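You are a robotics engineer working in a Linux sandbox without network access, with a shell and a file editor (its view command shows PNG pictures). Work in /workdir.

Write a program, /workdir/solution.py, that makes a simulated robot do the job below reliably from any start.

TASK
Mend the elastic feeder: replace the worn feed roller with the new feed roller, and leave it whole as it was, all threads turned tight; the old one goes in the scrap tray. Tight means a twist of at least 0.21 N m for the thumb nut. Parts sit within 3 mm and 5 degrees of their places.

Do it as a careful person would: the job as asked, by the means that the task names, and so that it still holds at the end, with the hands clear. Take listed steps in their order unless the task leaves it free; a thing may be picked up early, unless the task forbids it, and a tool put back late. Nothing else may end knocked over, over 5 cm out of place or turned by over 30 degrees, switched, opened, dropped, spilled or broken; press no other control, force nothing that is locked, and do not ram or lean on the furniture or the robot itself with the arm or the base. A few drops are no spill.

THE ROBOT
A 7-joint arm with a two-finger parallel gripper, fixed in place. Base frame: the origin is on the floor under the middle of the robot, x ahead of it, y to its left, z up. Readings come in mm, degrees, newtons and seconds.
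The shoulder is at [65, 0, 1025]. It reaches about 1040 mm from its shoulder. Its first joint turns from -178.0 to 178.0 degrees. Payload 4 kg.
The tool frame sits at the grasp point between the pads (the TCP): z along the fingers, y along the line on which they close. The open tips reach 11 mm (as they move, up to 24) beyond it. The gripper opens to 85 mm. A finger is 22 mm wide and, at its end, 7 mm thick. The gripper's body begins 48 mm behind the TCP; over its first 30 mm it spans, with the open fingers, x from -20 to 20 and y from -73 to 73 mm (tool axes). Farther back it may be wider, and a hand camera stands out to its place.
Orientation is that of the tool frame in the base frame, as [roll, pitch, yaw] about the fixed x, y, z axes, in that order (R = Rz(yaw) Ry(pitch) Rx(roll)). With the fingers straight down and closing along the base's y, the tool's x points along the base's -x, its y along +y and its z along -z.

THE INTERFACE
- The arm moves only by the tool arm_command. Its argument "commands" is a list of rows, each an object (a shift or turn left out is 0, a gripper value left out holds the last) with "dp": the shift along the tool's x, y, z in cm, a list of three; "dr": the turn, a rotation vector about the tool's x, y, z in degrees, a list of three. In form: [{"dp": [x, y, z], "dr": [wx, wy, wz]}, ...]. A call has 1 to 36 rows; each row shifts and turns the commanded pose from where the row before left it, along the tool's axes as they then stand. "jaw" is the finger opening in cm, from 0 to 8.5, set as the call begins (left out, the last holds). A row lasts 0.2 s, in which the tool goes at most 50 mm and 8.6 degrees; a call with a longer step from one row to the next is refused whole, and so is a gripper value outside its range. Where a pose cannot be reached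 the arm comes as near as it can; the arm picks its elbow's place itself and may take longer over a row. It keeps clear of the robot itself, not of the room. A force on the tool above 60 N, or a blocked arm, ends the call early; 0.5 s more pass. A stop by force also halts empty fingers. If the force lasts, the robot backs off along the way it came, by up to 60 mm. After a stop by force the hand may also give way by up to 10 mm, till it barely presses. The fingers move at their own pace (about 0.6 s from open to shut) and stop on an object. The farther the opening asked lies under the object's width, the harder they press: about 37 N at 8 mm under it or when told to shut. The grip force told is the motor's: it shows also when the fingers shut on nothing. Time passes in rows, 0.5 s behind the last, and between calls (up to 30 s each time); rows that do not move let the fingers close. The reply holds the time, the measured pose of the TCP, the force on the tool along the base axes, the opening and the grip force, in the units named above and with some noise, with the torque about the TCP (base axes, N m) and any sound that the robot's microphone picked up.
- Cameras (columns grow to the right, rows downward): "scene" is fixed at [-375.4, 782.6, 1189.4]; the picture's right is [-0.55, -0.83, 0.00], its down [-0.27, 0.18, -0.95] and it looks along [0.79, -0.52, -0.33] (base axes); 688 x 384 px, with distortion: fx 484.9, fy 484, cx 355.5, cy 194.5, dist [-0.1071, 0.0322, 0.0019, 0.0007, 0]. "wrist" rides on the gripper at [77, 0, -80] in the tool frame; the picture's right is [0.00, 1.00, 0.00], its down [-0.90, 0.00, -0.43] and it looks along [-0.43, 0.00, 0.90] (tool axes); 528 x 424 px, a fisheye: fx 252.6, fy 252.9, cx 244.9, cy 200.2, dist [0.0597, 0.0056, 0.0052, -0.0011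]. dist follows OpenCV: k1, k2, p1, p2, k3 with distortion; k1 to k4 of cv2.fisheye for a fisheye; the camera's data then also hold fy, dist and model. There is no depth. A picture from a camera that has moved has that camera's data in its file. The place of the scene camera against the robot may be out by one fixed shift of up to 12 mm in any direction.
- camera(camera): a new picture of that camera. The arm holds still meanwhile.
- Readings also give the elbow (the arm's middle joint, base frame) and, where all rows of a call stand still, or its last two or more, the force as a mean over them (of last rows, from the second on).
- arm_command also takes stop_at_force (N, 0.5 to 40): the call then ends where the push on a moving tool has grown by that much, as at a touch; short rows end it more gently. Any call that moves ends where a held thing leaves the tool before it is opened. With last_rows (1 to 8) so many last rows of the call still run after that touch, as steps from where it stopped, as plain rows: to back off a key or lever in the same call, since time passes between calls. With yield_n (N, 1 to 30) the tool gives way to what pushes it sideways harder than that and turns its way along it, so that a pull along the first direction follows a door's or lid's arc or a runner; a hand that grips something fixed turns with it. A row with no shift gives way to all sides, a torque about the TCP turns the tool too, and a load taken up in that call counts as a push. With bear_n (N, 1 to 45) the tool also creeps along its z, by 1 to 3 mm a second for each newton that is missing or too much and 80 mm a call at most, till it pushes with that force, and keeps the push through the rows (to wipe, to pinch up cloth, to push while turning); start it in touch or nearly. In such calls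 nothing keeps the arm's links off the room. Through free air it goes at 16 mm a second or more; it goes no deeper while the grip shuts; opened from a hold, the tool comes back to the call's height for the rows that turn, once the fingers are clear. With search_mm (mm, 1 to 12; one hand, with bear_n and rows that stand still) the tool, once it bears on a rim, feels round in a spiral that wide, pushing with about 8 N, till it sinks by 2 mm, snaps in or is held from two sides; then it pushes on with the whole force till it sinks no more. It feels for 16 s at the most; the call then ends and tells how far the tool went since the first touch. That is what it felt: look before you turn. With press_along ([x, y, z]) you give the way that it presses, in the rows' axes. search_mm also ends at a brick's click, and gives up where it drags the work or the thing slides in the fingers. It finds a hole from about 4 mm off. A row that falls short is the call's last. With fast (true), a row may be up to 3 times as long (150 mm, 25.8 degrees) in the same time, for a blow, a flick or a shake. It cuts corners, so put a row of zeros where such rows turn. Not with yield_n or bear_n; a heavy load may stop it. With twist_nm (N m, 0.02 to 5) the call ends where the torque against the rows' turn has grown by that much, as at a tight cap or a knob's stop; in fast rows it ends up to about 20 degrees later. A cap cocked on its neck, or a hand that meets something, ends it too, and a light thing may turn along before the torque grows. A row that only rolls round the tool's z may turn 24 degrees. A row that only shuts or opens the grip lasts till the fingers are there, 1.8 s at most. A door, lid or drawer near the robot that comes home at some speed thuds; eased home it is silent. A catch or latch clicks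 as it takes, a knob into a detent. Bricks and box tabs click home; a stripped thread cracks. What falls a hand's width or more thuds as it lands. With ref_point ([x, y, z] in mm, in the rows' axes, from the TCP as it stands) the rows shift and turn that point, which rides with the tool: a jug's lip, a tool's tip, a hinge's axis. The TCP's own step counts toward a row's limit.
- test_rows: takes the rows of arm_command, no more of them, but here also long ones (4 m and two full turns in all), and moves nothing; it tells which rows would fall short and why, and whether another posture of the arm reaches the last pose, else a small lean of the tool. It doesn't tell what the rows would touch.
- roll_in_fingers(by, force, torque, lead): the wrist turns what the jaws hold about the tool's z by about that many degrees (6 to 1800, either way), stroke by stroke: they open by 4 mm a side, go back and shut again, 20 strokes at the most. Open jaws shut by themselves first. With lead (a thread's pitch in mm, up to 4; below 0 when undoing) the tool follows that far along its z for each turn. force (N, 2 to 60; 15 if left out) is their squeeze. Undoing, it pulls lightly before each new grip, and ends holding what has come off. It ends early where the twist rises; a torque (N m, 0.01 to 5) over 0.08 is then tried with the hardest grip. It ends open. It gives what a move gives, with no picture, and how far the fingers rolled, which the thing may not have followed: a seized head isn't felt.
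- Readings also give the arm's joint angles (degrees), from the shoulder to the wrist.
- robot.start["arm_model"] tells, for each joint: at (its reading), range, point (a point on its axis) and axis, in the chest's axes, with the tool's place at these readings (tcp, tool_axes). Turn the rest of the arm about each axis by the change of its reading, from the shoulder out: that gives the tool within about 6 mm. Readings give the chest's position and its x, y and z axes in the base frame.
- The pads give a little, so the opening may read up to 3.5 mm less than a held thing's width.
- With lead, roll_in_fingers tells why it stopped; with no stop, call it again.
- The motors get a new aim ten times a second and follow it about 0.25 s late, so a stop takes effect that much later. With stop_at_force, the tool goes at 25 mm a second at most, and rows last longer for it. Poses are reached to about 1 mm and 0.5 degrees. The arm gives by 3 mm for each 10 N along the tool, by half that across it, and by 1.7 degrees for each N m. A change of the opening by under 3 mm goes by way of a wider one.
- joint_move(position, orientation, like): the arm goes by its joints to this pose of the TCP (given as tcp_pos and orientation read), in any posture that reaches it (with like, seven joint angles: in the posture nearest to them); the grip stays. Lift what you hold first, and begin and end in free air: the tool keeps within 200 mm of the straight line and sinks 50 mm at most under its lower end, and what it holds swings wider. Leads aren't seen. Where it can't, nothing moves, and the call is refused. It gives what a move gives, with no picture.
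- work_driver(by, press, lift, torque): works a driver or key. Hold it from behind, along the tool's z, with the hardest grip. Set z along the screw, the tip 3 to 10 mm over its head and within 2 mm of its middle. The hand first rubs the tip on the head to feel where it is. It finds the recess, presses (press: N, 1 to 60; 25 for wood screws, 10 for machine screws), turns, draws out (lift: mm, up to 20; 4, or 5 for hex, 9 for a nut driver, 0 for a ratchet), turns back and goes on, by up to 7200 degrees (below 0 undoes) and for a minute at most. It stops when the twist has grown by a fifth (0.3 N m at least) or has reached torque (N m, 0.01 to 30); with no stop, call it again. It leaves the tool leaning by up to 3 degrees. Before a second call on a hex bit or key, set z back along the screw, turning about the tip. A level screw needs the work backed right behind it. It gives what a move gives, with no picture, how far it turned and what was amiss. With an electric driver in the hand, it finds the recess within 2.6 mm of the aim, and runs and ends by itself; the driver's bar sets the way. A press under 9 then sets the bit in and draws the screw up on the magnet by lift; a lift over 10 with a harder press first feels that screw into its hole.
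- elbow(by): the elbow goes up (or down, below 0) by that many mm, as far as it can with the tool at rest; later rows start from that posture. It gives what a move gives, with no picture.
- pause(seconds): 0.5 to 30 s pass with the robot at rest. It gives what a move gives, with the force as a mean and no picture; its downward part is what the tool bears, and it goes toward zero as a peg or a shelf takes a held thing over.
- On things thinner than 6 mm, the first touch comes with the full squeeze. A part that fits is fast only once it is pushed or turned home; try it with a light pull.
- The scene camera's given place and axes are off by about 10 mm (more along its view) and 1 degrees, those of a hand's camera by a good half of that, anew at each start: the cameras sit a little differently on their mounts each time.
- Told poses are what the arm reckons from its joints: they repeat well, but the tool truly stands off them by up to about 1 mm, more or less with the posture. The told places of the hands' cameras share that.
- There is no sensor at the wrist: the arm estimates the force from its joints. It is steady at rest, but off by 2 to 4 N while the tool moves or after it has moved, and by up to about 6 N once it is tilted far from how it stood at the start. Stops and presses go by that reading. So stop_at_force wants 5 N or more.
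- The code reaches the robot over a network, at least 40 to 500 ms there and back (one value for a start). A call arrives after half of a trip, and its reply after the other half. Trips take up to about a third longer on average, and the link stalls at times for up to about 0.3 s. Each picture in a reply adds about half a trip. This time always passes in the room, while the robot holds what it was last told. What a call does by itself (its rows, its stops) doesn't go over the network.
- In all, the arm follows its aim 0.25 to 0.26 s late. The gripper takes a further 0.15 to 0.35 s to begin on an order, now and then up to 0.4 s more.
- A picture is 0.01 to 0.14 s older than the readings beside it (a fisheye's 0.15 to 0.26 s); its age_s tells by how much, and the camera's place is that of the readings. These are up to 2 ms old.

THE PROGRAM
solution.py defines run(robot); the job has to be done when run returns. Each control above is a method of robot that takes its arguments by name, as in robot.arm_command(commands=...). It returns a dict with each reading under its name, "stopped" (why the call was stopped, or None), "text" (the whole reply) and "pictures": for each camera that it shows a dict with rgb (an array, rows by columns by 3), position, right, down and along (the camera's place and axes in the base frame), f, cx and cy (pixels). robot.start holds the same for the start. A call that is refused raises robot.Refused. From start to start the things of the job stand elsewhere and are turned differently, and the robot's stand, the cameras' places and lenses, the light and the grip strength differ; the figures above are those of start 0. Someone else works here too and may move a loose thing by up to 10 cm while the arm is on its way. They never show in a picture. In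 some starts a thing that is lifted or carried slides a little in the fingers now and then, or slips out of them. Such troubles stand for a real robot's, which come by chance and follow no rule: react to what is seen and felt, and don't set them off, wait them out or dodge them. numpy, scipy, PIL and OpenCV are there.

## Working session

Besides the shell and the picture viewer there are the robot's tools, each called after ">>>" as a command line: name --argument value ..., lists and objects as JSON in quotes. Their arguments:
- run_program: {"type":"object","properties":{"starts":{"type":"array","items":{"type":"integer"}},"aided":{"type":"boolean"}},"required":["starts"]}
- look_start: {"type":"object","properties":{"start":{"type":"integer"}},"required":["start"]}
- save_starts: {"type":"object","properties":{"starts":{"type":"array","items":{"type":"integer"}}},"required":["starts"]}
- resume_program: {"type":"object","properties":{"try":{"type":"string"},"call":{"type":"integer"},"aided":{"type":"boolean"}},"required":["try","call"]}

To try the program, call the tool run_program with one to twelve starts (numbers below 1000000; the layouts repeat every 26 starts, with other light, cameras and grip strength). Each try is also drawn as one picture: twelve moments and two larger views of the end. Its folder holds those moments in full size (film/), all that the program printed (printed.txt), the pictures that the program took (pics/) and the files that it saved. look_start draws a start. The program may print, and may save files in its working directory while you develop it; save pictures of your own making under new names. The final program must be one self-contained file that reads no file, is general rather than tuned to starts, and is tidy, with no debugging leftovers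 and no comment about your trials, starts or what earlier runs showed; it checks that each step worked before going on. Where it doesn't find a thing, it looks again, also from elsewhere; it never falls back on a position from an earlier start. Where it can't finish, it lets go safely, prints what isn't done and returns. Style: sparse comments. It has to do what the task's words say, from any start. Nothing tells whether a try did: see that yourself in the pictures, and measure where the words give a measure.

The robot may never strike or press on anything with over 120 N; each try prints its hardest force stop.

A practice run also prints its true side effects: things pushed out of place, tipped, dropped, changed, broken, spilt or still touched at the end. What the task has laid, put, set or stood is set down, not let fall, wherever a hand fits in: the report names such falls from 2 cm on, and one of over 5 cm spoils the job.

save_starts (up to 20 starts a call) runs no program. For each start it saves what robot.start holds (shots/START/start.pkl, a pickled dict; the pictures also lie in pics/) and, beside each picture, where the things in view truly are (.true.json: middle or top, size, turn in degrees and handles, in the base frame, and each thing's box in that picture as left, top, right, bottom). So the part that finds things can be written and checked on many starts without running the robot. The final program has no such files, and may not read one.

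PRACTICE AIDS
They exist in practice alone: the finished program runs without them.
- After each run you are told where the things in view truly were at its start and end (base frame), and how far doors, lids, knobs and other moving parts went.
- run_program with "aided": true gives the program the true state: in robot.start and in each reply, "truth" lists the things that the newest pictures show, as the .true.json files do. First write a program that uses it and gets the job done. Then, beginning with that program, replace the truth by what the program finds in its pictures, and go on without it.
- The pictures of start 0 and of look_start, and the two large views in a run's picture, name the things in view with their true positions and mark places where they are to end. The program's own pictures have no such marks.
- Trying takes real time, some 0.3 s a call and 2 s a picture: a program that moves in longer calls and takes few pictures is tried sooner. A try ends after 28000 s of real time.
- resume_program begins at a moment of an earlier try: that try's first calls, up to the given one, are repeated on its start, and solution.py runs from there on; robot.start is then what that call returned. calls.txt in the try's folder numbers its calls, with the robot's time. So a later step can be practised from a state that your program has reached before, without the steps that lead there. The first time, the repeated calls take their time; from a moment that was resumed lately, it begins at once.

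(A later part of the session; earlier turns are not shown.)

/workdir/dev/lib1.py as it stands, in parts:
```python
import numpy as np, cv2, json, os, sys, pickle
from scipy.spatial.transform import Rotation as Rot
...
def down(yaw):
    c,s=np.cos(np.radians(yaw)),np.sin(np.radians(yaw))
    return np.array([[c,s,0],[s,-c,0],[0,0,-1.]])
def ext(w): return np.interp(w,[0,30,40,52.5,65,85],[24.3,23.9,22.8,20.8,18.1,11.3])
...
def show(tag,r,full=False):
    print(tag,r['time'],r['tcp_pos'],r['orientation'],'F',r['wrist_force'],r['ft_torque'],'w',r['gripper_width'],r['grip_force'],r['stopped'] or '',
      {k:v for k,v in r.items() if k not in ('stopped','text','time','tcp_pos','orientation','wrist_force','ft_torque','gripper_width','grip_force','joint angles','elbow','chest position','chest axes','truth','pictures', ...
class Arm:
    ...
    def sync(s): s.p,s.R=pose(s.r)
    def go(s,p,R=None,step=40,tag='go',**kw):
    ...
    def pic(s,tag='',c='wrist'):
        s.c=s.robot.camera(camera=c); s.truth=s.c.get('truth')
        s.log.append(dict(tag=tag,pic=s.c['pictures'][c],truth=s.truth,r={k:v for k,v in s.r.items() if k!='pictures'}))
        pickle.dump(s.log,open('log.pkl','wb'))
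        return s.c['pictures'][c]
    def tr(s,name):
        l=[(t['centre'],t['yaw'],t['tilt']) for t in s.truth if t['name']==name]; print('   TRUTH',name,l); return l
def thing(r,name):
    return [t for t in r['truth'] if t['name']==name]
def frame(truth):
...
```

View /workdir/dev/m.png

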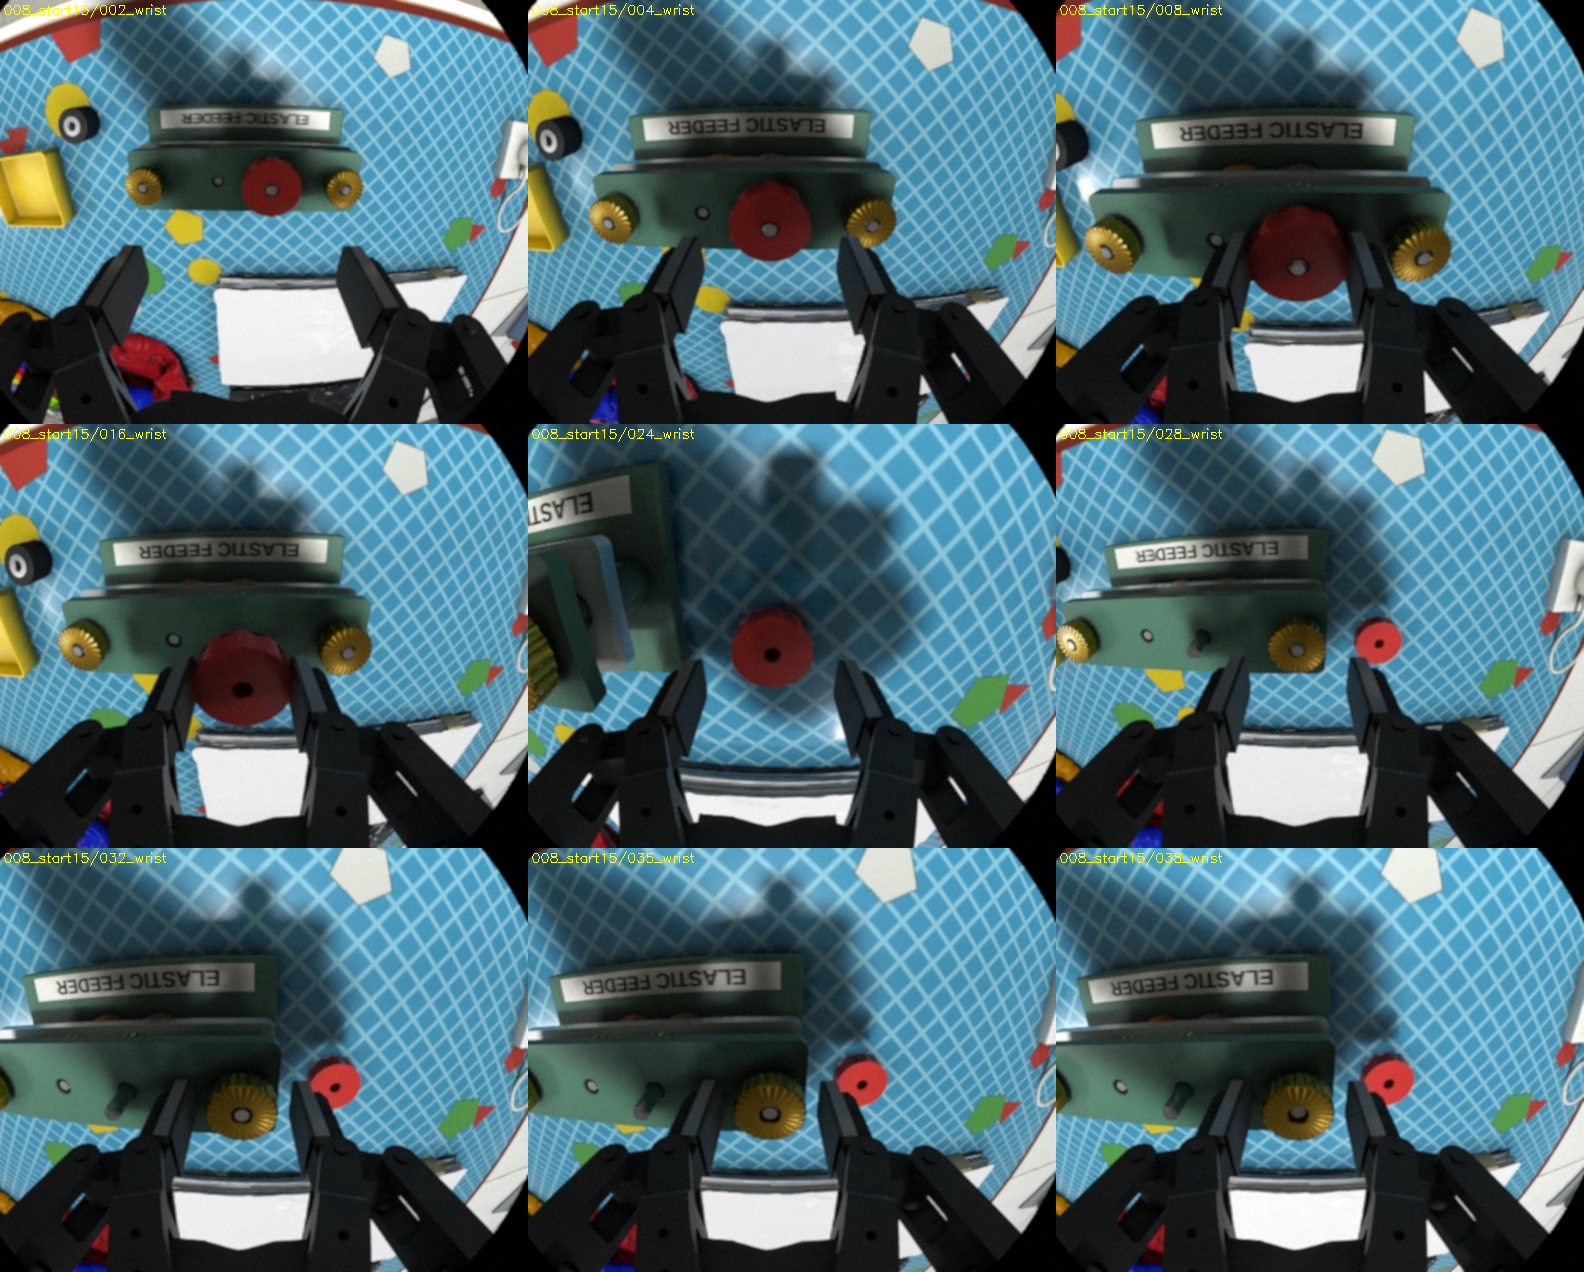

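```bash
cd /workdir; ls -l --time-style=full-iso runs/008_start15/ runs/008_start15/pics/*.png | awk '{print $7,$9}'; ls runs
```

```text
00:00:00.000000000 runs/008_start15/pics/000_scene.png
00:00:00.000000000 runs/008_start15/pics/000_wrist.png
00:00:00.000000000 runs/008_start15/pics/002_wrist.png
00:00:00.000000000 runs/008_start15/pics/004_wrist.png
00:00:00.000000000 runs/008_start15/pics/008_wrist.png
00:00:00.000000000 runs/008_start15/pics/016_wrist.png
00:00:00.000000000 runs/008_start15/pics/024_wrist.png
00:00:00.000000000 runs/008_start15/pics/028_wrist.png
00:00:00.000000000 runs/008_start15/pics/032_wrist.png
00:00:00.000000000 runs/008_start15/pics/035_wrist.png
00:00:00.000000000 runs/008_start15/pics/038_wrist.png
 
 
 
00:00:00.000000000 calls.txt
17:39:25.977345101 film
00:00:00.000000000 film.png
17:39:04.983584918 log.pkl
17:39:04.973231009 pics
17:39:04.983584918 printed.txt
17:32:57.919521797 solution.py
002_start1
004_start5
005_start15
006_start15
007_start15
008_start15
```

```bash
cd /workdir; python3 - <<'E'
s=open('dev/lib1.py').read()
s=s.replace("import numpy as np, cv2, json, os, sys, pickle","import numpy as np, cv2, json, os, sys, pickle, time\nT0=time.time()")
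s=s.replace("print(tag,r['time'],","print('[%.0f]'%(time.time()-T0),tag,r['time'],")
s=s.replace("r['grip_force'],r['stopped'] or '',","r['grip_force'],'J7',r['joint angles'][6],(r['stopped'] or '')[:70],")
s=s.replace("and 'joints allow' not in k}","and 'joints allow' not in k and 'stopped' not in k}")
open('dev/lib1.py','w').write(s)
E
cat dev/lib1.py > solution.py; cat >> solution.py <<'E'
def roll(a,deg,dz=0,wait=0,step=24,**kw):
    n=int(np.ceil(abs(deg)/step))
    rows=[ZR]*wait+[{'dp':[0,0,dz/n/10],'dr':[0,0,deg/n]}]*n
    a.r=a.robot.arm_command(commands=rows,**kw)
    a.p=a.p+a.R[:,2]*dz; a.R=a.R@Rot.from_euler('z',deg,degrees=True).as_matrix()
    if a.r['stopped']: a.sync()
    show('roll %.0f'%deg,a.r)
def run(robot):
    a=Arm(robot)
    b=thing(robot.start,'elastic feeder base')[0]
    a.go([b['centre'][0],b['centre'][1],900],down(b['yaw']-90)); a.pic('over')
    c,yaw=frame(a.truth); print(c,yaw)
    u=np.array([np.cos(np.radians(yaw)),np.sin(np.radians(yaw)),0]); v=np.array([-u[1],u[0],0])
    N=c+u*78
    a.go(N+Z*140,jaw=4.2); a.pic('overnut')
    j=a.r['joint angles'][6]
    roll(a,j+150)
    a.go(N+Z*(83+ext(30)),stop_at_force=10)
    for k in range(16):
        kw={'fast':True,'step':72} if k>=2 else {}
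        try: roll(a,-300,-1.25*300/360,wait=4,jaw=2.6 if k else 0,**kw)
        except robot.Refused as e:
            print(e); kw={}; roll(a,-300,-1.25*300/360,wait=4,jaw=2.6)
        a.go(a.p+Z*3,stop_at_force=8,tag='pull')
        if k%2==1 or k>5: a.pic('nut'); a.tr('thumb nut')
        if a.r['wrist_force'][2]>-3.5 and not a.r['stopped'] and k>3: break
        a.go(np.r_[a.p[:2],704+83+ext(30)+(k+1)*1.25*300/360])
        roll(a,300,wait=4,jaw=3.8,**kw)
    a.go(a.p+Z*30); a.pic('nutoff'); a.tr('thumb nut')
E
```

```text
(no output)
```

>>> run_program --starts '[15,3]' --aided true

```text
start 15: the program ran to its end; ended at 116 s after 49 calls; force stops 0; side effects: ef nut1 is still touched; picture: runs/009_start15/film.png
truly, at the start (base frame, mm): elastic feeder base middle [490.0, 330.0, 754.0], turned -92.0 degrees; feed roller middle [437.0, 148.0, 719.0], turned -106.0 degrees; pinch roller middle [489.0, 310.0, 735.0], turned -92.0 degrees; bearing plate middle [490.0, 330.0, 758.0], turned -92.0 degrees; top plate middle [490.0, 330.0, 781.0], turned -92.0 degrees; hand wheel middle [490.0, 351.0, 794.0], turned -92.0 degrees; thumb nut middle [493.0, 408.0, 792.0], turned -92.0 degrees; thumb nut middle [486.0, 253.0, 792.0], turned -92.0 degrees; worn feed roller middle [490.0, 351.0, 735.0], turned -92.0 degrees; scrap top [510.0, 40.0, 708.0], turned -90.0 degrees
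truly, at the end (base frame, mm): elastic feeder base middle [490.0, 330.0, 754.0], turned -92.0 degrees; feed roller middle [437.0, 148.0, 719.0], turned -106.0 degrees; pinch roller middle [489.0, 310.0, 735.0], turned -92.0 degrees; bearing plate middle [490.0, 330.0, 758.0], turned -92.0 degrees; top plate middle [490.0, 330.0, 781.0], turned -92.0 degrees; hand wheel middle [491.0, 351.0, 794.0], turned -92.0 degrees; thumb nut middle [493.0, 408.0, 792.0], turned -92.0 degrees; thumb nut middle [487.0, 253.0, 835.0], turned 132.0 degrees; worn feed roller middle [491.0, 351.0, 735.0], turned -92.0 degrees; scrap top [510.0, 40.0, 708.0], turned -90.0 degrees; scrap tray middle [510.0, 40.0, 720.0], turned -90.0 degrees; poly mailer middle [798.0, 480.0, 734.0], its own corners [[922.0, 273.0, 733.0], [941.0, 673.0, 735.0], [674.0, 687.0, 733.0], [655.0, 287.0, 733.0]], 100% lying open; banded mailer bundle middle [800.0, 480.0, 718.0], turned 86.0 degrees
251.8, 815.5] [180.0, 0.1, 176.5] F [-0.7, -1.2, -1.3] [0.05, 0.17, -0.04] w 29.9 19.4 J7 103.9 stopped in row 1: the force on the tool changed by as much as was aske 
[209] go [486.3 252.4 816.1] 73.7 [486.4, 251.8, 815.5] [180.0, 0.1, 176.5] F [-0.5, -0.5, -2.8] [0.05, 0.04, -0.07] w 29.9 19.2 J7 103.9  
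[216] roll 300 79.6 [486.9, 252.6, 816.7] [-180.0, 0.2, -123.8] F [-0.6, -1.4, -0.2] [0.2, -0.11, -0.02] w 38.0 0.1 J7 -113.3  
row 5 steps farther than a row can; nothing moved
[241] roll -300 85.5 [486.9, 252.1, 816.2] [-179.9, 0.1, 176.3] F [0.1, -1.0, -3.6] [0.12, 0.08, -0.06] w 29.6 18.8 J7 97.6  
[245] pull [486.3 252.4 820.2] 86.3 [486.9, 252.1, 816.2] [-179.9, 0.1, 176.4] F [0.3, -0.7, -7.7] [0.26, 0.06, -0.06] w 29.6 19.4 J7 97.7  
   TRUTH thumb nut [([493.0, 408.0, 792.0], -92.0, 0), ([487.0, 252.0, 799.0], -98.0, 0)]
[249] go [486.3 252.4 817.2] 87.2 [486.9, 252.1, 816.2] [-179.9, 0.1, 176.4] F [-1.4, -1.5, -4.0] [0.24, 0.1, -0.06] w 29.6 19.2 J7 97.7  
[258] roll 300 93.8 [486.3, 252.4, 817.9] [-179.8, 0.2, -123.7] F [-0.1, -0.7, -1.3] [0.15, -0.01, -0.13] w 38.0 0.1 J7 -108.7  
row 5 steps farther than a row can; nothing moved
[280] roll -300 99.7 [486.5, 252.0, 817.4] [-179.9, 0.0, 176.7] F [0.2, -0.6, -3.3] [0.06, -0.17, -0.13] w 28.9 17.2 J7 99.6  
[285] pull [486.3 252.4 821.2] 101.0 [486.5, 252.0, 817.4] [-179.9, -0.1, 176.5] F [-1.2, -0.1, 0.6] [-0.11, -0.1, -0.08] w 28.9 16.7 J7 99.6 stopped in row 1: the force on the tool changed by as much as was aske 
   TRUTH thumb nut [([493.0, 408.0, 792.0], -92.0, 0), ([487.0, 252.0, 800.0], -168.0, 0)]
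[290] go [486.3 252.4 818.2] 101.9 [486.5, 252.1, 817.4] [-179.9, -0.1, 176.5] F [0.4, 0.7, -1.9] [-0.08, -0.03, -0.09] w 28.9 16.6 J7 99.6  
[297] roll 300 108.1 [486.2, 253.0, 818.0] [-179.8, 0.1, -123.5] F [1.1, 0.9, -0.1] [0.02, 0.12, -0.09] w 38.5 0.0 J7 -109.5  
row 5 steps farther than a row can; nothing moved
[318] roll -300 113.9 [486.3, 252.0, 820.3] [179.8, 0.0, 176.6] F [-0.7, 0.2, -1.4] [0.1, 0.02, -0.14] w 28.9 15.8 J7 103.7  
[321] pull [486.3 252.4 822.2] 114.7 [486.4, 252.1, 823.0] [179.8, 0.0, 176.4] F [0.0, -0.9, -1.8] [0.25, 0.19, -0.07] w 28.9 16.0 J7 103.8  
   TRUTH thumb nut [([493.0, 408.0, 792.0], -92.0, 0), ([486.0, 253.0, 805.0], 132.0, 1)]
[323] go [486.3 252.4 852.2] 115.7 [486.9, 252.4, 853.6] [179.9, 0.0, 176.4] F [2.2, -1.0, -2.2] [0.33, 0.33, -0.03] w 28.9 16.0 J7 105.7  
   TRUTH thumb nut [([493.0, 408.0, 792.0], -92.0, 0), ([487.0, 253.0, 835.0], 132.0, 0)]

start 3: the program ran to its end; ended at 87 s after 31 calls; force stops 0; side effects: none; picture: runs/009_start3/film.png
truly, at the start (base frame, mm): elastic feeder base middle [369.0, 474.0, 754.0], turned 10.0 degrees; feed roller middle [443.0, 323.0, 719.0], turned 25.0 degrees; pinch roller middle [389.0, 477.0, 735.0], turned 10.0 degrees; bearing plate middle [369.0, 474.0, 758.0], turned 10.0 degrees; top plate middle [369.0, 474.0, 781.0], turned 10.0 degrees; hand wheel middle [349.0, 470.0, 794.0], turned 10.0 degrees; thumb nut middle [292.0, 460.0, 792.0], turned 10.0 degrees; thumb nut middle [446.0, 487.0, 792.0], turned 10.0 degrees; worn feed roller middle [349.0, 470.0, 735.0], turned 10.0 degrees; scrap top [595.0, 280.0, 708.0], turned -120.0 degrees; scrap tray middle [595.0, 280.0, 720.0], turned -120.0 degrees
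truly, at the end (base frame, mm): elastic feeder base middle [369.0, 474.0, 754.0], turned 10.0 degrees; feed roller middle [443.0, 323.0, 719.0], turned 25.0 degrees; pinch roller middle [389.0, 477.0, 735.0], turned 10.0 degrees; bearing plate middle [369.0, 474.0, 758.0], turned 10.0 degrees; top plate middle [369.0, 474.0, 781.0], turned 10.0 degrees; hand wheel middle [349.0, 470.0, 794.0], turned 10.0 degrees; thumb nut middle [292.0, 460.0, 792.0], turned 10.0 degrees; thumb nut middle [446.0, 487.0, 792.0], turned 10.0 degrees; worn feed roller middle [349.0, 470.0, 735.0], turned 10.0 degrees; scrap top [595.0, 280.0, 708.0], turned -120.0 degrees; iron plug middle [163.0, 643.0, 725.0], turned 135.0 degrees; poly mailer middle [578.0, 692.0, 734.0], its own corners [[812.0, 633.0, 733.0], [543.0, 929.0, 735.0], [344.0, 750.0, 733.0], [614.0, 454.0, 733.0]], 100% lying open; scrap tray middle [595.0, 280.0, 720.0], turned -120.0 degrees; banded mailer bundle middle [580.0, 693.0, 718.0], turned 131.0 degrees
00 30.1 [373.2, 469.6, 867.9] [-179.8, 0.1, -48.4] F [0.2, -1.2, -1.0] [0.23, 0.1, 0.01] w 38.0 0.0 J7 -68.5  
[37] roll -300 36.3 [372.8, 469.4, 869.7] [179.9, 0.0, -108.0] F [-1.3, 0.1, 0.6] [0.01, -0.02, 0.13] w 26.0 0.0 J7 153.8  
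[38] pull [445.9 487.2 816. ] 37.4 [372.5, 469.5, 872.6] [180.0, -0.1, -108.2] F [-0.7, 2.2, 1.7] [-0.28, 0.04, 0.13] w 26.0 0.1 J7 153.7  
   TRUTH thumb nut [([292.0, 460.0, 792.0], 10.0, 0), ([446.0, 487.0, 792.0], 10.0, 0)]
[41] go [445.9 487.2 813. ] 39.1 [372.7, 469.7, 868.9] [180.0, -0.1, -108.2] F [0.3, -0.6, -0.2] [0.14, 0.19, 0.19] w 26.0 0.0 J7 153.7  
[45] roll 300 45.5 [372.3, 469.9, 869.1] [-179.9, 0.0, -48.0] F [-1.2, -0.9, 0.9] [0.15, 0.03, 0.11] w 38.0 0.1 J7 -69.8  
row 5 steps farther than a row can; nothing moved
[50] roll -300 52.2 [373.3, 469.8, 870.8] [179.8, 0.0, -108.0] F [0.7, -0.5, 1.6] [0.15, 0.22, 0.05] w 26.0 0.0 J7 154.0  
[52] pull [445.9 487.2 817. ] 53.3 [372.6, 469.8, 873.7] [179.9, -0.1, -108.2] F [-0.8, -0.5, 0.9] [0.1, -0.05, 0.07] w 26.0 0.1 J7 153.8  
[53] go [445.9 487.2 814. ] 54.5 [372.7, 470.0, 870.2] [179.9, -0.1, -108.2] F [-0.4, -1.3, 1.4] [0.2, 0.06, 0.1] w 26.0 0.1 J7 153.7  
[60] roll 300 60.7 [372.1, 470.0, 870.7] [-179.8, 0.1, -48.0] F [-0.8, -1.6, 0.1] [0.23, 0.1, 0.12] w 38.0 0.1 J7 -69.7  
row 5 steps farther than a row can; nothing moved
[66] roll -300 67.5 [372.7, 469.3, 872.2] [179.8, -0.1, -108.0] F [-1.3, 0.1, 0.6] [-0.01, -0.03, 0.14] w 26.0 0.1 J7 154.0  
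[67] pull [445.9 487.2 818.1] 68.7 [372.4, 469.2, 875.4] [179.9, -0.2, -108.3] F [-1.8, 0.8, -0.2] [-0.11, -0.11, 0.14] w 26.0 0.1 J7 153.9  
   TRUTH thumb nut [([292.0, 460.0, 792.0], 10.0, 0), ([446.0, 487.0, 792.0], 10.0, 0)]
[69] go [445.9 487.2 815.1] 70.5 [372.4, 469.2, 871.6] [179.9, -0.3, -108.3] F [0.6, -1.6, 3.2] [0.27, 0.22, 0.22] w 26.0 0.1 J7 153.8  
[73] roll 300 76.8 [371.9, 469.7, 871.8] [-179.7, 0.1, -48.0] F [1.0, -0.4, 2.2] [0.05, 0.35, 0.11] w 38.0 0.0 J7 -69.7  
row 5 steps farther than a row can; nothing moved
[78] roll -300 83.5 [372.6, 468.8, 873.6] [179.7, -0.1, -107.9] F [-1.1, -0.7, 1.8] [0.15, 0.11, 0.11] w 26.0 0.0 J7 154.3  
[80] pull [445.9 487.2 819.1] 84.6 [372.4, 469.1, 875.6] [179.9, -0.2, -108.1] F [0.1, 0.0, 0.7] [0.03, 0.13, 0.03] w 26.0 0.0 J7 154.1  
[81] go [445.9 487.2 849.1] 85.7 [372.6, 469.2, 905.8] [-180.0, -0.1, -108.1] F [-0.3, -0.1, 1.7] [0.05, 0.06, 0.13] w 26.0 0.1 J7 155.5  
   TRUTH thumb nut [([292.0, 460.0, 792.0], 10.0, 0), ([446.0, 487.0, 792.0], 10.0, 0)]
```

```bash
cd /workdir; head -42 runs/009_start15/printed.txt | cut -c1-170 | grep -v 'row 5'; head -8 runs/009_start3/printed.txt | cut -c1-230;  ls -l --time-style=full-iso runs/009*/{solution.py,printed.txt} | awk '{print $7,$9}'
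```

```text
[2] go [490. 330. 900.] 2.6 [490.5, 330.0, 899.5] [180.0, -0.2, 178.0] F [0.0, -1.9, 1.2] [0.4, 0.08, -0.08] w 85.3 0.0 J7 144.9  
[489.64049304 330.32670621 704.        ] -92.46063811301883
[6] go [486.3 252.4 844. ] 3.9 [486.0, 252.1, 844.3] [180.0, -0.1, 178.0] F [2.9, -1.0, -0.5] [0.13, 0.47, -0.1] w 42.4 0.0 J7 151.6  
[12] roll 302 9.3 [486.3, 252.2, 843.6] [-179.8, -0.1, -123.8] F [0.8, 0.4, 0.2] [0.0, 0.08, 0.03] w 42.4 0.1 J7 -102.9  
[14] go [486.3 252.4 810.9] 11.2 [486.3, 252.5, 810.5] [-179.9, -0.1, -123.6] F [-0.7, -0.4, 0.0] [0.16, -0.16, -0.14] w 42.4 0.0 J7 -101.5  
[44] roll -300 17.2 [486.5, 252.0, 811.0] [180.0, 0.1, 176.5] F [-2.2, -1.8, -0.6] [0.26, -0.13, -0.05] w 29.9 42.1 J7 105.2  
[48] pull [486.3 252.4 814.9] 18.0 [486.5, 252.0, 811.0] [-180.0, 0.1, 176.6] F [0.9, 0.6, -6.8] [0.33, 0.03, -0.02] w 29.9 41.9 J7 105.3  
[52] go [486.3 252.4 811.9] 18.8 [486.5, 252.0, 811.0] [-180.0, 0.1, 176.6] F [-0.8, -0.4, 0.1] [0.2, 0.11, -0.06] w 29.9 41.7 J7 105.3  
[60] roll 300 24.8 [486.6, 253.2, 812.5] [180.0, 0.0, -123.8] F [0.3, 1.1, -0.5] [-0.06, 0.23, -0.11] w 37.7 0.1 J7 -113.2  
[87] roll -300 30.6 [486.8, 252.0, 812.2] [-179.8, 0.2, 176.5] F [1.7, -2.0, -1.1] [0.06, -0.1, -0.14] w 29.9 19.4 J7 102.5  
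[92] pull [486.3 252.4 816. ] 31.4 [486.8, 251.9, 812.2] [-179.8, 0.1, 176.4] F [2.8, -0.6, -7.4] [0.04, -0.17, -0.17] w 29.9 19.6 J7 102.6  
   TRUTH thumb nut [([493.0, 408.0, 792.0], -92.0, 0), ([486.0, 253.0, 795.0], 147.0, 0)]
[97] go [486.3 252.4 813. ] 32.4 [486.8, 252.0, 812.2] [-179.9, 0.1, 176.4] F [1.2, -2.9, -1.4] [0.19, -0.2, -0.2] w 29.9 19.7 J7 102.6  
[104] roll 300 38.4 [485.8, 252.5, 812.9] [-179.8, 0.0, -123.8] F [0.1, 0.3, 0.6] [0.03, 0.04, -0.01] w 38.0 0.0 J7 -106.7  
[130] roll -300 44.3 [486.3, 252.0, 813.2] [-179.9, 0.0, 176.5] F [0.2, 0.1, -2.6] [0.19, -0.08, -0.01] w 29.9 19.0 J7 99.7  
[134] pull [486.3 252.4 817. ] 45.1 [486.3, 252.0, 813.2] [-179.9, -0.1, 176.4] F [0.8, 1.8, -7.7] [0.06, -0.06, 0.0] w 29.9 19.1 J7 99.6  
[136] go [486.3 252.4 814. ] 45.9 [486.3, 252.0, 813.2] [-180.0, -0.1, 176.4] F [-0.4, 0.2, -3.5] [0.09, 0.03, -0.03] w 29.9 19.7 J7 99.6  
[141] roll 300 51.5 [486.4, 252.3, 814.6] [-180.0, 0.0, -123.8] F [-1.9, -1.3, 0.6] [0.3, -0.21, -0.21] w 38.0 0.0 J7 -113.2  
[164] roll -300 57.5 [486.2, 251.9, 815.4] [180.0, -0.2, 176.7] F [1.7, -1.3, -1.6] [0.19, 0.25, -0.12] w 29.9 19.0 J7 104.3  
[167] pull [486.3 252.4 818.1] 58.3 [486.2, 251.9, 815.4] [-180.0, -0.2, 176.5] F [1.4, 0.2, -6.6] [0.05, 0.13, -0.15] w 29.9 19.3 J7 104.2  
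   TRUTH thumb nut [([493.0, 408.0, 792.0], -92.0, 0), ([487.0, 252.0, 797.0], 25.0, 0)]
[171] go [486.3 252.4 815.1] 59.3 [486.2, 251.9, 815.4] [-180.0, -0.2, 176.5] F [-0.6, -1.1, -2.7] [0.09, 0.08, -0.14] w 29.9 19.5 J7 104.2  
[177] roll 300 65.5 [486.4, 252.3, 815.8] [180.0, 0.0, -123.7] F [0.8, -1.5, 0.7] [0.36, -0.02, 0.1] w 38.0 0.0 J7 -113.2  
[201] roll -300 71.5 [486.4, 251.8, 815.5] [180.0, 0.0, 176.7] F [2.3, -0.2, -1.5] [-0.08, 0.34, -0.03] w 29.9 19.4 J7 104.0  
[206] pull [486.3 252.4 819.1] 72.9 [486.4, 251.8, 815.5] [180.0, 0.1, 176.5] F [-0.7, -1.2, -1.3] [0.05, 0.17, -0.04] w 29.9 19.4 J7 103.9 stopped in row 1: the force on
[209] go [486.3 252.4 816.1] 73.7 [486.4, 251.8, 815.5] [180.0, 0.1, 176.5] F [-0.5, -0.5, -2.8] [0.05, 0.04, -0.07] w 29.9 19.2 J7 103.9  
[216] roll 300 79.6 [486.9, 252.6, 816.7] [-180.0, 0.2, -123.8] F [-0.6, -1.4, -0.2] [0.2, -0.11, -0.02] w 38.0 0.1 J7 -113.3  
[241] roll -300 85.5 [486.9, 252.1, 816.2] [-179.9, 0.1, 176.3] F [0.1, -1.0, -3.6] [0.12, 0.08, -0.06] w 29.6 18.8 J7 97.6  
[245] pull [486.3 252.4 820.2] 86.3 [486.9, 252.1, 816.2] [-179.9, 0.1, 176.4] F [0.3, -0.7, -7.7] [0.26, 0.06, -0.06] w 29.6 19.4 J7 97.7  
   TRUTH thumb nut [([493.0, 408.0, 792.0], -92.0, 0), ([487.0, 252.0, 799.0], -98.0, 0)]
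[249] go [486.3 252.4 817.2] 87.2 [486.9, 252.1, 816.2] [-179.9, 0.1, 176.4] F [-1.4, -1.5, -4.0] [0.24, 0.1, -0.06] w 29.6 19.2 J7 97.7  
[258] roll 300 93.8 [486.3, 252.4, 817.9] [-179.8, 0.2, -123.7] F [-0.1, -0.7, -1.3] [0.15, -0.01, -0.13] w 38.0 0.1 J7 -108.7  
[280] roll -300 99.7 [486.5, 252.0, 817.4] [-179.9, 0.0, 176.7] F [0.2, -0.6, -3.3] [0.06, -0.17, -0.13] w 28.9 17.2 J7 99.6  
[285] pull [486.3 252.4 821.2] 101.0 [486.5, 252.0, 817.4] [-179.9, -0.1, 176.5] F [-1.2, -0.1, 0.6] [-0.11, -0.1, -0.08] w 28.9 16.7 J7 99.6 stopped in row 1: the force 
   TRUTH thumb nut [([493.0, 408.0, 792.0], -92.0, 0), ([487.0, 252.0, 800.0], -168.0, 0)]
[290] go [486.3 252.4 818.2] 101.9 [486.5, 252.1, 817.4] [-179.9, -0.1, 176.5] F [0.4, 0.7, -1.9] [-0.08, -0.03, -0.09] w 28.9 16.6 J7 99.6  
[297] roll 300 108.1 [486.2, 253.0, 818.0] [-179.8, 0.1, -123.5] F [1.1, 0.9, -0.1] [0.02, 0.12, -0.09] w 38.5 0.0 J7 -109.5  
[4] go [369. 474. 900.] 3.9 [369.6, 469.4, 901.9] [-179.9, 0.0, -82.7] F [-0.4, -1.5, 1.3] [0.25, 0.12, 0.12] w 85.2 0.0 J7 175.2  {'out of reach, approached as far as the arm can': 'row 13 (row 13: joint 7 at its end (1 is at the
[369.02696951 473.69370314 704.        ] 9.958878766368713
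[8] go [445.9 487.2 844. ] 6.3 [372.3, 469.5, 899.3] [179.9, 0.0, -82.7] F [0.2, -1.7, 1.6] [0.31, 0.24, 0.12] w 42.0 0.1 J7 175.4  {'out of reach, approached as far as the arm can': 'row 1 (row 1: joint 6, 7 at its end (1 is at t
[15] roll 325 12.6 [371.7, 469.9, 900.0] [-179.9, 0.1, -48.3] F [-0.6, -1.5, 1.9] [0.3, 0.11, 0.11] w 42.0 0.0 J7 -71.6  
[17] go [445.9 487.2 810.9] 14.8 [372.3, 469.2, 866.0] [180.0, 0.1, -48.0] F [0.0, -0.5, 1.5] [0.1, 0.04, 0.19] w 42.0 0.1 J7 -70.0  
[24] roll -300 21.5 [372.8, 468.9, 867.5] [179.9, -0.1, -107.8] F [0.4, -1.2, 0.7] [0.23, 0.14, 0.05] w 0.0 26.4 J7 153.5  
[25] pull [445.9 487.2 814.9] 22.6 [372.7, 469.5, 871.2] [179.9, -0.1, -107.9] F [-0.7, -1.8, 0.2] [0.29, -0.05, 0.02] w 0.0 25.8 J7 153.5  
[26] go [445.9 487.2 811.9] 23.7 [372.9, 469.2, 867.4] [179.9, -0.2, -108.0] F [-0.2, 0.2, 0.2] [0.05, 0.05, 0.16] w 0.0 25.5 J7 153.5  
17:46:32.850802503 runs/009_start15/printed.txt
17:41:08.252413341 runs/009_start15/solution.py
17:42:31.846139768 runs/009_start3/printed.txt
17:41:09.286085869 runs/009_start3/solution.py
```

```bash
cd /workdir; cat > dev/reach.py <<'E'
import pickle, json, numpy as np
from scipy.spatial.transform import Rotation as Rot
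for s in range(26):
    d=pickle.load(open(f'shots/{s}/start.pkl','rb'))
    th={}
    for c in ('scene','wrist'):
        for t in json.load(open(f'shots/{s}/pics/000_{c}.true.json'))['things']: th[t['name']]=t
    b=th['elastic feeder base']; c=np.array(b['centre'][:2]); y=np.radians(b['yaw']); u=np.array([np.cos(y),np.sin(y)])
    P=np.array(d['arm_model']['point']); S=P[0,:2]
    r=lambda q: round(np.linalg.norm(np.array(q[:2])-S))
    w=d['pictures']['wrist']; R=Rot.from_euler('xyz',d['orientation'],degrees=True).as_matrix()
    print(s,'S',S,'L',np.linalg.norm(P[3]-P[1]).round(),np.linalg.norm(P[5]-P[3]).round(),'feeder',r(c),'nuts',r(c+78*u),r(c-78*u),'roller',r(th['feed roller']['centre']),round(np.linalg.norm(c-th['feed roller']['centre'][:2])),'tray',(r(th['scrap']['top']),round(np.linalg.norm(c-th['scrap']['top'][:2]))) if 'scrap' in th else None,
      (R.T@(w['position']-d['tcp_pos'])).round(1),(R.T@w['along']).round(3),w['f'],w['cx'],w['cy'],w['dist'][0])
E
python3 dev/reach.py
```

```text
0 S [60.  0.] L 421.0 314.0 feeder 667 nuts 603 734 roller 583 229 tray None [ 77.5   0.1 -79.5] [-0.432  0.001  0.902] 252.6 244.9 200.2 0.0597
1 S [60.  0.] L 421.0 314.0 feeder 652 nuts 591 717 roller 538 410 tray (622, 222) [ 77.1   0.4 -79.6] [-0.432 -0.001  0.902] 252.6 244.9 200.2 0.0597
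2 S [60.  0.] L 421.0 314.0 feeder 546 nuts 472 620 roller 413 332 tray (481, 220) [ 76.8  -0.3 -79.6] [-0.431  0.     0.902] 252.6 244.9 200.2 0.0597
3 S [60.  0.] L 421.0 314.0 feeder 566 nuts 622 516 roller 501 168 tray (604, 298) [ 77.3   0.1 -79.7] [-0.432 -0.001  0.902] 252.6 244.9 200.2 0.0597
4 S [60.  0.] L 421.0 314.0 feeder 582 nuts 617 556 roller 670 200 tray (719, 328) [ 76.9   0.6 -79.7] [-0.43  -0.002  0.903] 252.6 244.9 200.2 0.0597
5 S [60.  0.] L 421.0 314.0 feeder 475 nuts 485 477 roller 301 308 tray (420, 302) [ 77.    0.5 -79.7] [-0.43   0.     0.903] 252.6 244.9 200.2 0.0597
6 S [60.  0.] L 421.0 314.0 feeder 576 nuts 518 639 roller 521 208 tray (342, 403) [ 76.7  -0.4 -79.9] [-0.43  -0.001  0.903] 252.6 244.9 200.2 0.0597
7 S [60.  0.] L 421.0 314.0 feeder 576 nuts 530 629 roller 633 214 tray None [ 77.1   0.1 -79.7] [-0.431  0.     0.902] 252.6 244.9 200.2 0.0597
8 S [60.  0.] L 421.0 314.0 feeder 456 nuts 402 517 roller 277 182 tray (420, 252) [ 77.1  -0.7 -79.9] [-0.43  -0.001  0.903] 252.6 244.9 200.2 0.0597
9 S [60.  0.] L 421.0 315.0 feeder 507 nuts 432 584 roller 340 229 tray (420, 324) [ 76.9  -0.1 -79.6] [-0.43  -0.002  0.903] 252.6 244.9 200.2 0.0597
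10 S [60.  0.] L 421.0 314.0 feeder 605 nuts 529 681 roller 616 153 tray (392, 260) [ 76.3   0.  -79.7] [-0.431  0.001  0.902] 252.6 244.9 200.2 0.0597
11 S [60.  0.] L 421.0 314.0 feeder 607 nuts 539 677 roller 435 196 tray (516, 242) [ 77.3  -0.  -79.6] [-0.43   0.002  0.903] 252.6 244.9 200.2 0.0597
12 S [60.  0.] L 421.0 314.0 feeder 677 nuts 663 700 roller 660 207 tray (669, 389) [ 77.3   0.2 -79.9] [-0.431  0.001  0.902] 252.6 244.9 200.2 0.0597
13 S [60.  0.] L 421.0 314.0 feeder 482 nuts 518 457 roller 583 282 tray (621, 407) [ 76.6  -0.3 -79.5] [-0.43  -0.001  0.903] 252.6 244.9 200.2 0.0597
14 S [60.  0.] L 421.0 314.0 feeder 623 nuts 651 604 roller 457 313 tray (415, 439) [ 76.6  -0.1 -79.6] [-0.431  0.002  0.902] 252.6 244.9 200.2 0.0597
15 S [60.  0.] L 421.0 314.0 feeder 542 nuts 496 595 roller 405 190 tray (452, 291) [ 77.4   0.2 -79.9] [-0.431  0.     0.903] 252.6 244.9 200.2 0.0597
16 S [60.  0.] L 421.0 314.0 feeder 640 nuts 578 704 roller 629 193 tray (419, 261) [ 77.4  -0.1 -79.5] [-0.431  0.001  0.902] 252.6 244.9 200.2 0.0597
17 S [60.  0.] L 421.0 314.0 feeder 448 nuts 398 506 roller 335 156 tray (291, 232) [ 76.4  -0.2 -79.6] [-0.431  0.     0.902] 252.6 244.9 200.2 0.0597
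18 S [60.  0.] L 421.0 314.0 feeder 659 nuts 659 669 roller 482 327 tray (603, 267) [ 76.6  -0.3 -79.7] [-0.432  0.002  0.902] 252.6 244.9 200.2 0.0597
19 S [60.  0.] L 421.0 314.0 feeder 617 nuts 690 545 roller 572 136 tray (743, 287) [ 77.   -0.7 -79.8] [-0.429  0.001  0.903] 252.6 244.9 200.2 0.0597
20 S [60.  0.] L 421.0 314.0 feeder 572 nuts 544 608 roller 387 205 tray (470, 316) [ 77.5   0.1 -79.6] [-0.431  0.001  0.902] 252.6 244.9 200.2 0.0597
21 S [60.  0.] L 421.0 314.0 feeder 615 nuts 598 640 roller 455 194 tray (470, 345) [ 76.8   0.3 -79.6] [-0.431 -0.001  0.902] 252.6 244.9 200.2 0.0597
22 S [60.  0.] L 421.0 314.0 feeder 670 nuts 664 686 roller 432 300 tray None [ 76.3  -0.1 -77.4] [-0.43  -0.001  0.903] 252.6 244.9 200.2 0.0597
23 S [60.  0.] L 421.0 314.0 feeder 597 nuts 591 613 roller 441 284 tray (471, 477) [ 76.8   0.4 -79.6] [-0.431  0.001  0.902] 252.6 244.9 200.2 0.0597
24 S [60.  0.] L 421.0 314.0 feeder 618 nuts 546 691 roller 439 204 tray (510, 298) [ 76.7   0.5 -79.9] [-0.43  -0.001  0.903] 252.6 244.9 200.2 0.0597
25 S [60.  0.] L 421.0 314.0 feeder 698 nuts 623 774 roller 435 411 tray (581, 248) [ 76.8  -0.5 -79.8] [-0.43   0.     0.903] 252.6 244.9 200.2 0.0597
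```

```bash
cd /workdir; cat > dev/lib2.py <<'E'
import numpy as np, cv2, json, os, sys, pickle, time
from scipy.spatial.transform import Rotation as Rot
T0=time.time()
Z=np.array([0,0,1.]); ZR={'dp':[0,0,0],'dr':[0,0,0]}
S=np.array([60.,0,0])
def pose(r):
    return np.array(r['tcp_pos'],float), Rot.from_euler('xyz', r['orientation'], degrees=True).as_matrix()
def heading(a): return np.array([np.cos(np.radians(a)),np.sin(np.radians(a)),0])
def azim(p): return np.degrees(np.arctan2(p[1]-S[1],p[0]-S[0]))
def wrap(a): return (a+180)%360-180
def down(yaw,lean=(0,0,0)):
    c,s=np.cos(np.radians(yaw)),np.sin(np.radians(yaw))
    return Rot.from_rotvec(lean,degrees=True).as_matrix()@np.array([[c,s,0],[s,-c,0],[0,0,-1.]])
def split(R,near):
    z=R[:,2]; ax=np.cross(-Z,z); n=np.linalg.norm(ax)
    lean=ax/max(n,1e-9)*np.degrees(np.arctan2(n,-z[2]))
    x=Rot.from_rotvec(-lean,degrees=True).apply(R[:,0])
    return near+wrap(np.degrees(np.arctan2(x[1],x[0]))-near),lean
def outward(p,deg): return np.cross(-Z,heading(azim(p)))*deg
def ext(w): return np.interp(w,[0,30,40,52.5,65,85],[24.3,23.9,22.8,20.8,18.1,11.3])
def show(tag,r):
    print('[%.0f]'%(time.time()-T0),tag,r['time'],r['tcp_pos'],r['orientation'],'F',r['wrist_force'],r['ft_torque'],'w',r['gripper_width'],r['grip_force'],'J',[round(j) for j in r['joint angles']],(r['stopped'] or '')[:110],
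      {k:v for k,v in r.items() if k not in ('stopped','text','time','tcp_pos','orientation','wrist_force','ft_torque','gripper_width','grip_force','joint angles','elbow','chest position','chest axes','truth','pictures','arm_model') and 'joints allow' not in k and 'stopped' not in k} or '')
class Arm:
    def __init__(s,robot):
        s.robot=robot; s.r=robot.start; s.log=[]; s.truth=s.r.get('truth')
        s.yaw=azim(s.r['tcp_pos'])+s.r['joint angles'][6]; s.sync()
    def sync(s):
        s.p,R=pose(s.r); s.yaw,s.lean=split(R,s.yaw)
    def go(s,p=None,yaw=None,lean=None,step=40,tag='go',wait=0,turn=8,**kw):
        p=s.p if p is None else np.array(p,float); yaw=s.yaw if yaw is None else yaw; lean=s.lean if lean is None else np.array(lean,float)
        n=int(max(1,np.ceil(np.linalg.norm(p-s.p)/step),np.ceil(np.hypot(yaw-s.yaw,np.linalg.norm(lean-s.lean))/turn)))
        Rs=[down(s.yaw+(yaw-s.yaw)*i/n,s.lean+(lean-s.lean)*i/n) for i in range(n+1)]
        rows=[ZR]*wait+[{'dp':(Rs[i].T@(p-s.p)/n/10).tolist(),'dr':Rot.from_matrix(Rs[i].T@Rs[i+1]).as_rotvec(degrees=True).tolist()} for i in range(n)]
        p0=s.p; y0=s.yaw; s.p,s.yaw,s.lean=p,yaw,lean
        while rows:
            s.r=s.robot.arm_command(commands=rows[:36],**kw); rows=rows[36:]
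            if 'out of reach' in s.r['text']: s.sync(); break
            if s.r['stopped']:
                m,Rm=pose(s.r); d=(p-p0)/max(1e-6,np.linalg.norm(p-p0)); s.p=p0+d*((m-p0)@d)
                if y0!=yaw: s.sync()
                break
        show(tag+' '+str(np.round(p,1)),s.r)
        return s.r
    def jmove(s,p,yaw,lean):
        az=azim(p)
        s.r=s.robot.joint_move(position=list(p),orientation=Rot.from_matrix(down(yaw,lean)).as_euler('xyz',degrees=True).tolist(),like=[az,25,0,80,0,70,yaw-az])
        s.p,s.yaw,s.lean=np.array(p,float),yaw,np.array(lean,float); show('jmove',s.r)
    def jaw(s,w):
        s.r=s.robot.arm_command(commands=[ZR],jaw=w/10); show('jaw',s.r); return s.r
    def pic(s,tag='',c='wrist'):
        s.c=s.robot.camera(camera=c); s.truth=s.c.get('truth')
        s.log.append(dict(tag=tag,pic=s.c['pictures'][c],truth=s.truth,r={k:v for k,v in s.r.items() if k!='pictures'}))
        pickle.dump(s.log,open('log.pkl','wb'))
        return s.c['pictures'][c]
    def tr(s,name):
        l=[(t['centre'],t['yaw'],t['tilt']) for t in s.truth if t['name']==name]; print('   TRUTH',name,l); return l
def thing(r,name):
    return [t for t in r['truth'] if t['name']==name]
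def frame(truth):
    off={'elastic feeder base':[0],'pinch roller':[20.5],'bearing plate':[0],'top plate':[0],'hand wheel':[-20.5],'worn feed roller':[-20.5],'gear':[-20.5,20.5],'thumb nut':[-78,78]}
    b=[t for t in truth if t['name']=='elastic feeder base'][0]
    c=np.array(b['centre'][:2]); y=np.radians(b['yaw']); u=np.array([np.cos(y),np.sin(y)])
    A=[];B=[]
    for t in truth:
        if t['name'] in off:
            q=np.array(t['centre'][:2]); o=min(off[t['name']],key=lambda o:np.linalg.norm(c+u*o-q))
            if np.linalg.norm(c+u*o-q)<3: A.append([1,o]);B.append(q)
    x=np.linalg.lstsq(np.array(A,float),np.array(B),rcond=None)[0]
    yaw=np.degrees(np.arctan2(x[1][1],x[1][0]))
    yaw=b['yaw']+np.clip((yaw-b['yaw']+180)%360-180,-.5,.5)
    return np.array([*x[0],704.]),yaw
E
cat dev/lib2.py > solution.py; cat >> solution.py <<'E'
def run(robot):
    a=Arm(robot)
    b=thing(robot.start,'elastic feeder base')[0]
    c=np.array([*b['centre'][:2],704.]); az=azim(c); rf=np.linalg.norm((c-S)[:2])
    side=1 if azim(a.p)>az else -1
    for k,d in enumerate((side*28,-side*28,0)):
        p=S+heading(az+d)*min(rf-20,560)+Z*1030
        ln=outward(p,12)
        if k==0: a.jmove(p,az+d,ln)
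        else: a.go(p,az+d,ln)
        a.pic('survey')
    y0=az+wrap(2*(b['yaw']-az))/2
    for k,(d,h) in enumerate(((0,190),(-90,150),(0,150),(90,150))):
        a.go(c+Z*h,y0+d,(0,0,0),turn=8 if k<2 else 24); a.pic('calib')
    a.go(c+Z*150,y0,turn=24,jaw=0)
    u=heading(b['yaw'])
    a.go(c+u*42+Z*125,y0); a.pic('shut')
    a.go(c+u*42+Z*90,step=2,stop_at_force=6); a.pic('touch')
    a.go(c+Z*200,jaw=8.5)
    a.pic('scene','scene')
E
```

```text
(no output)
```

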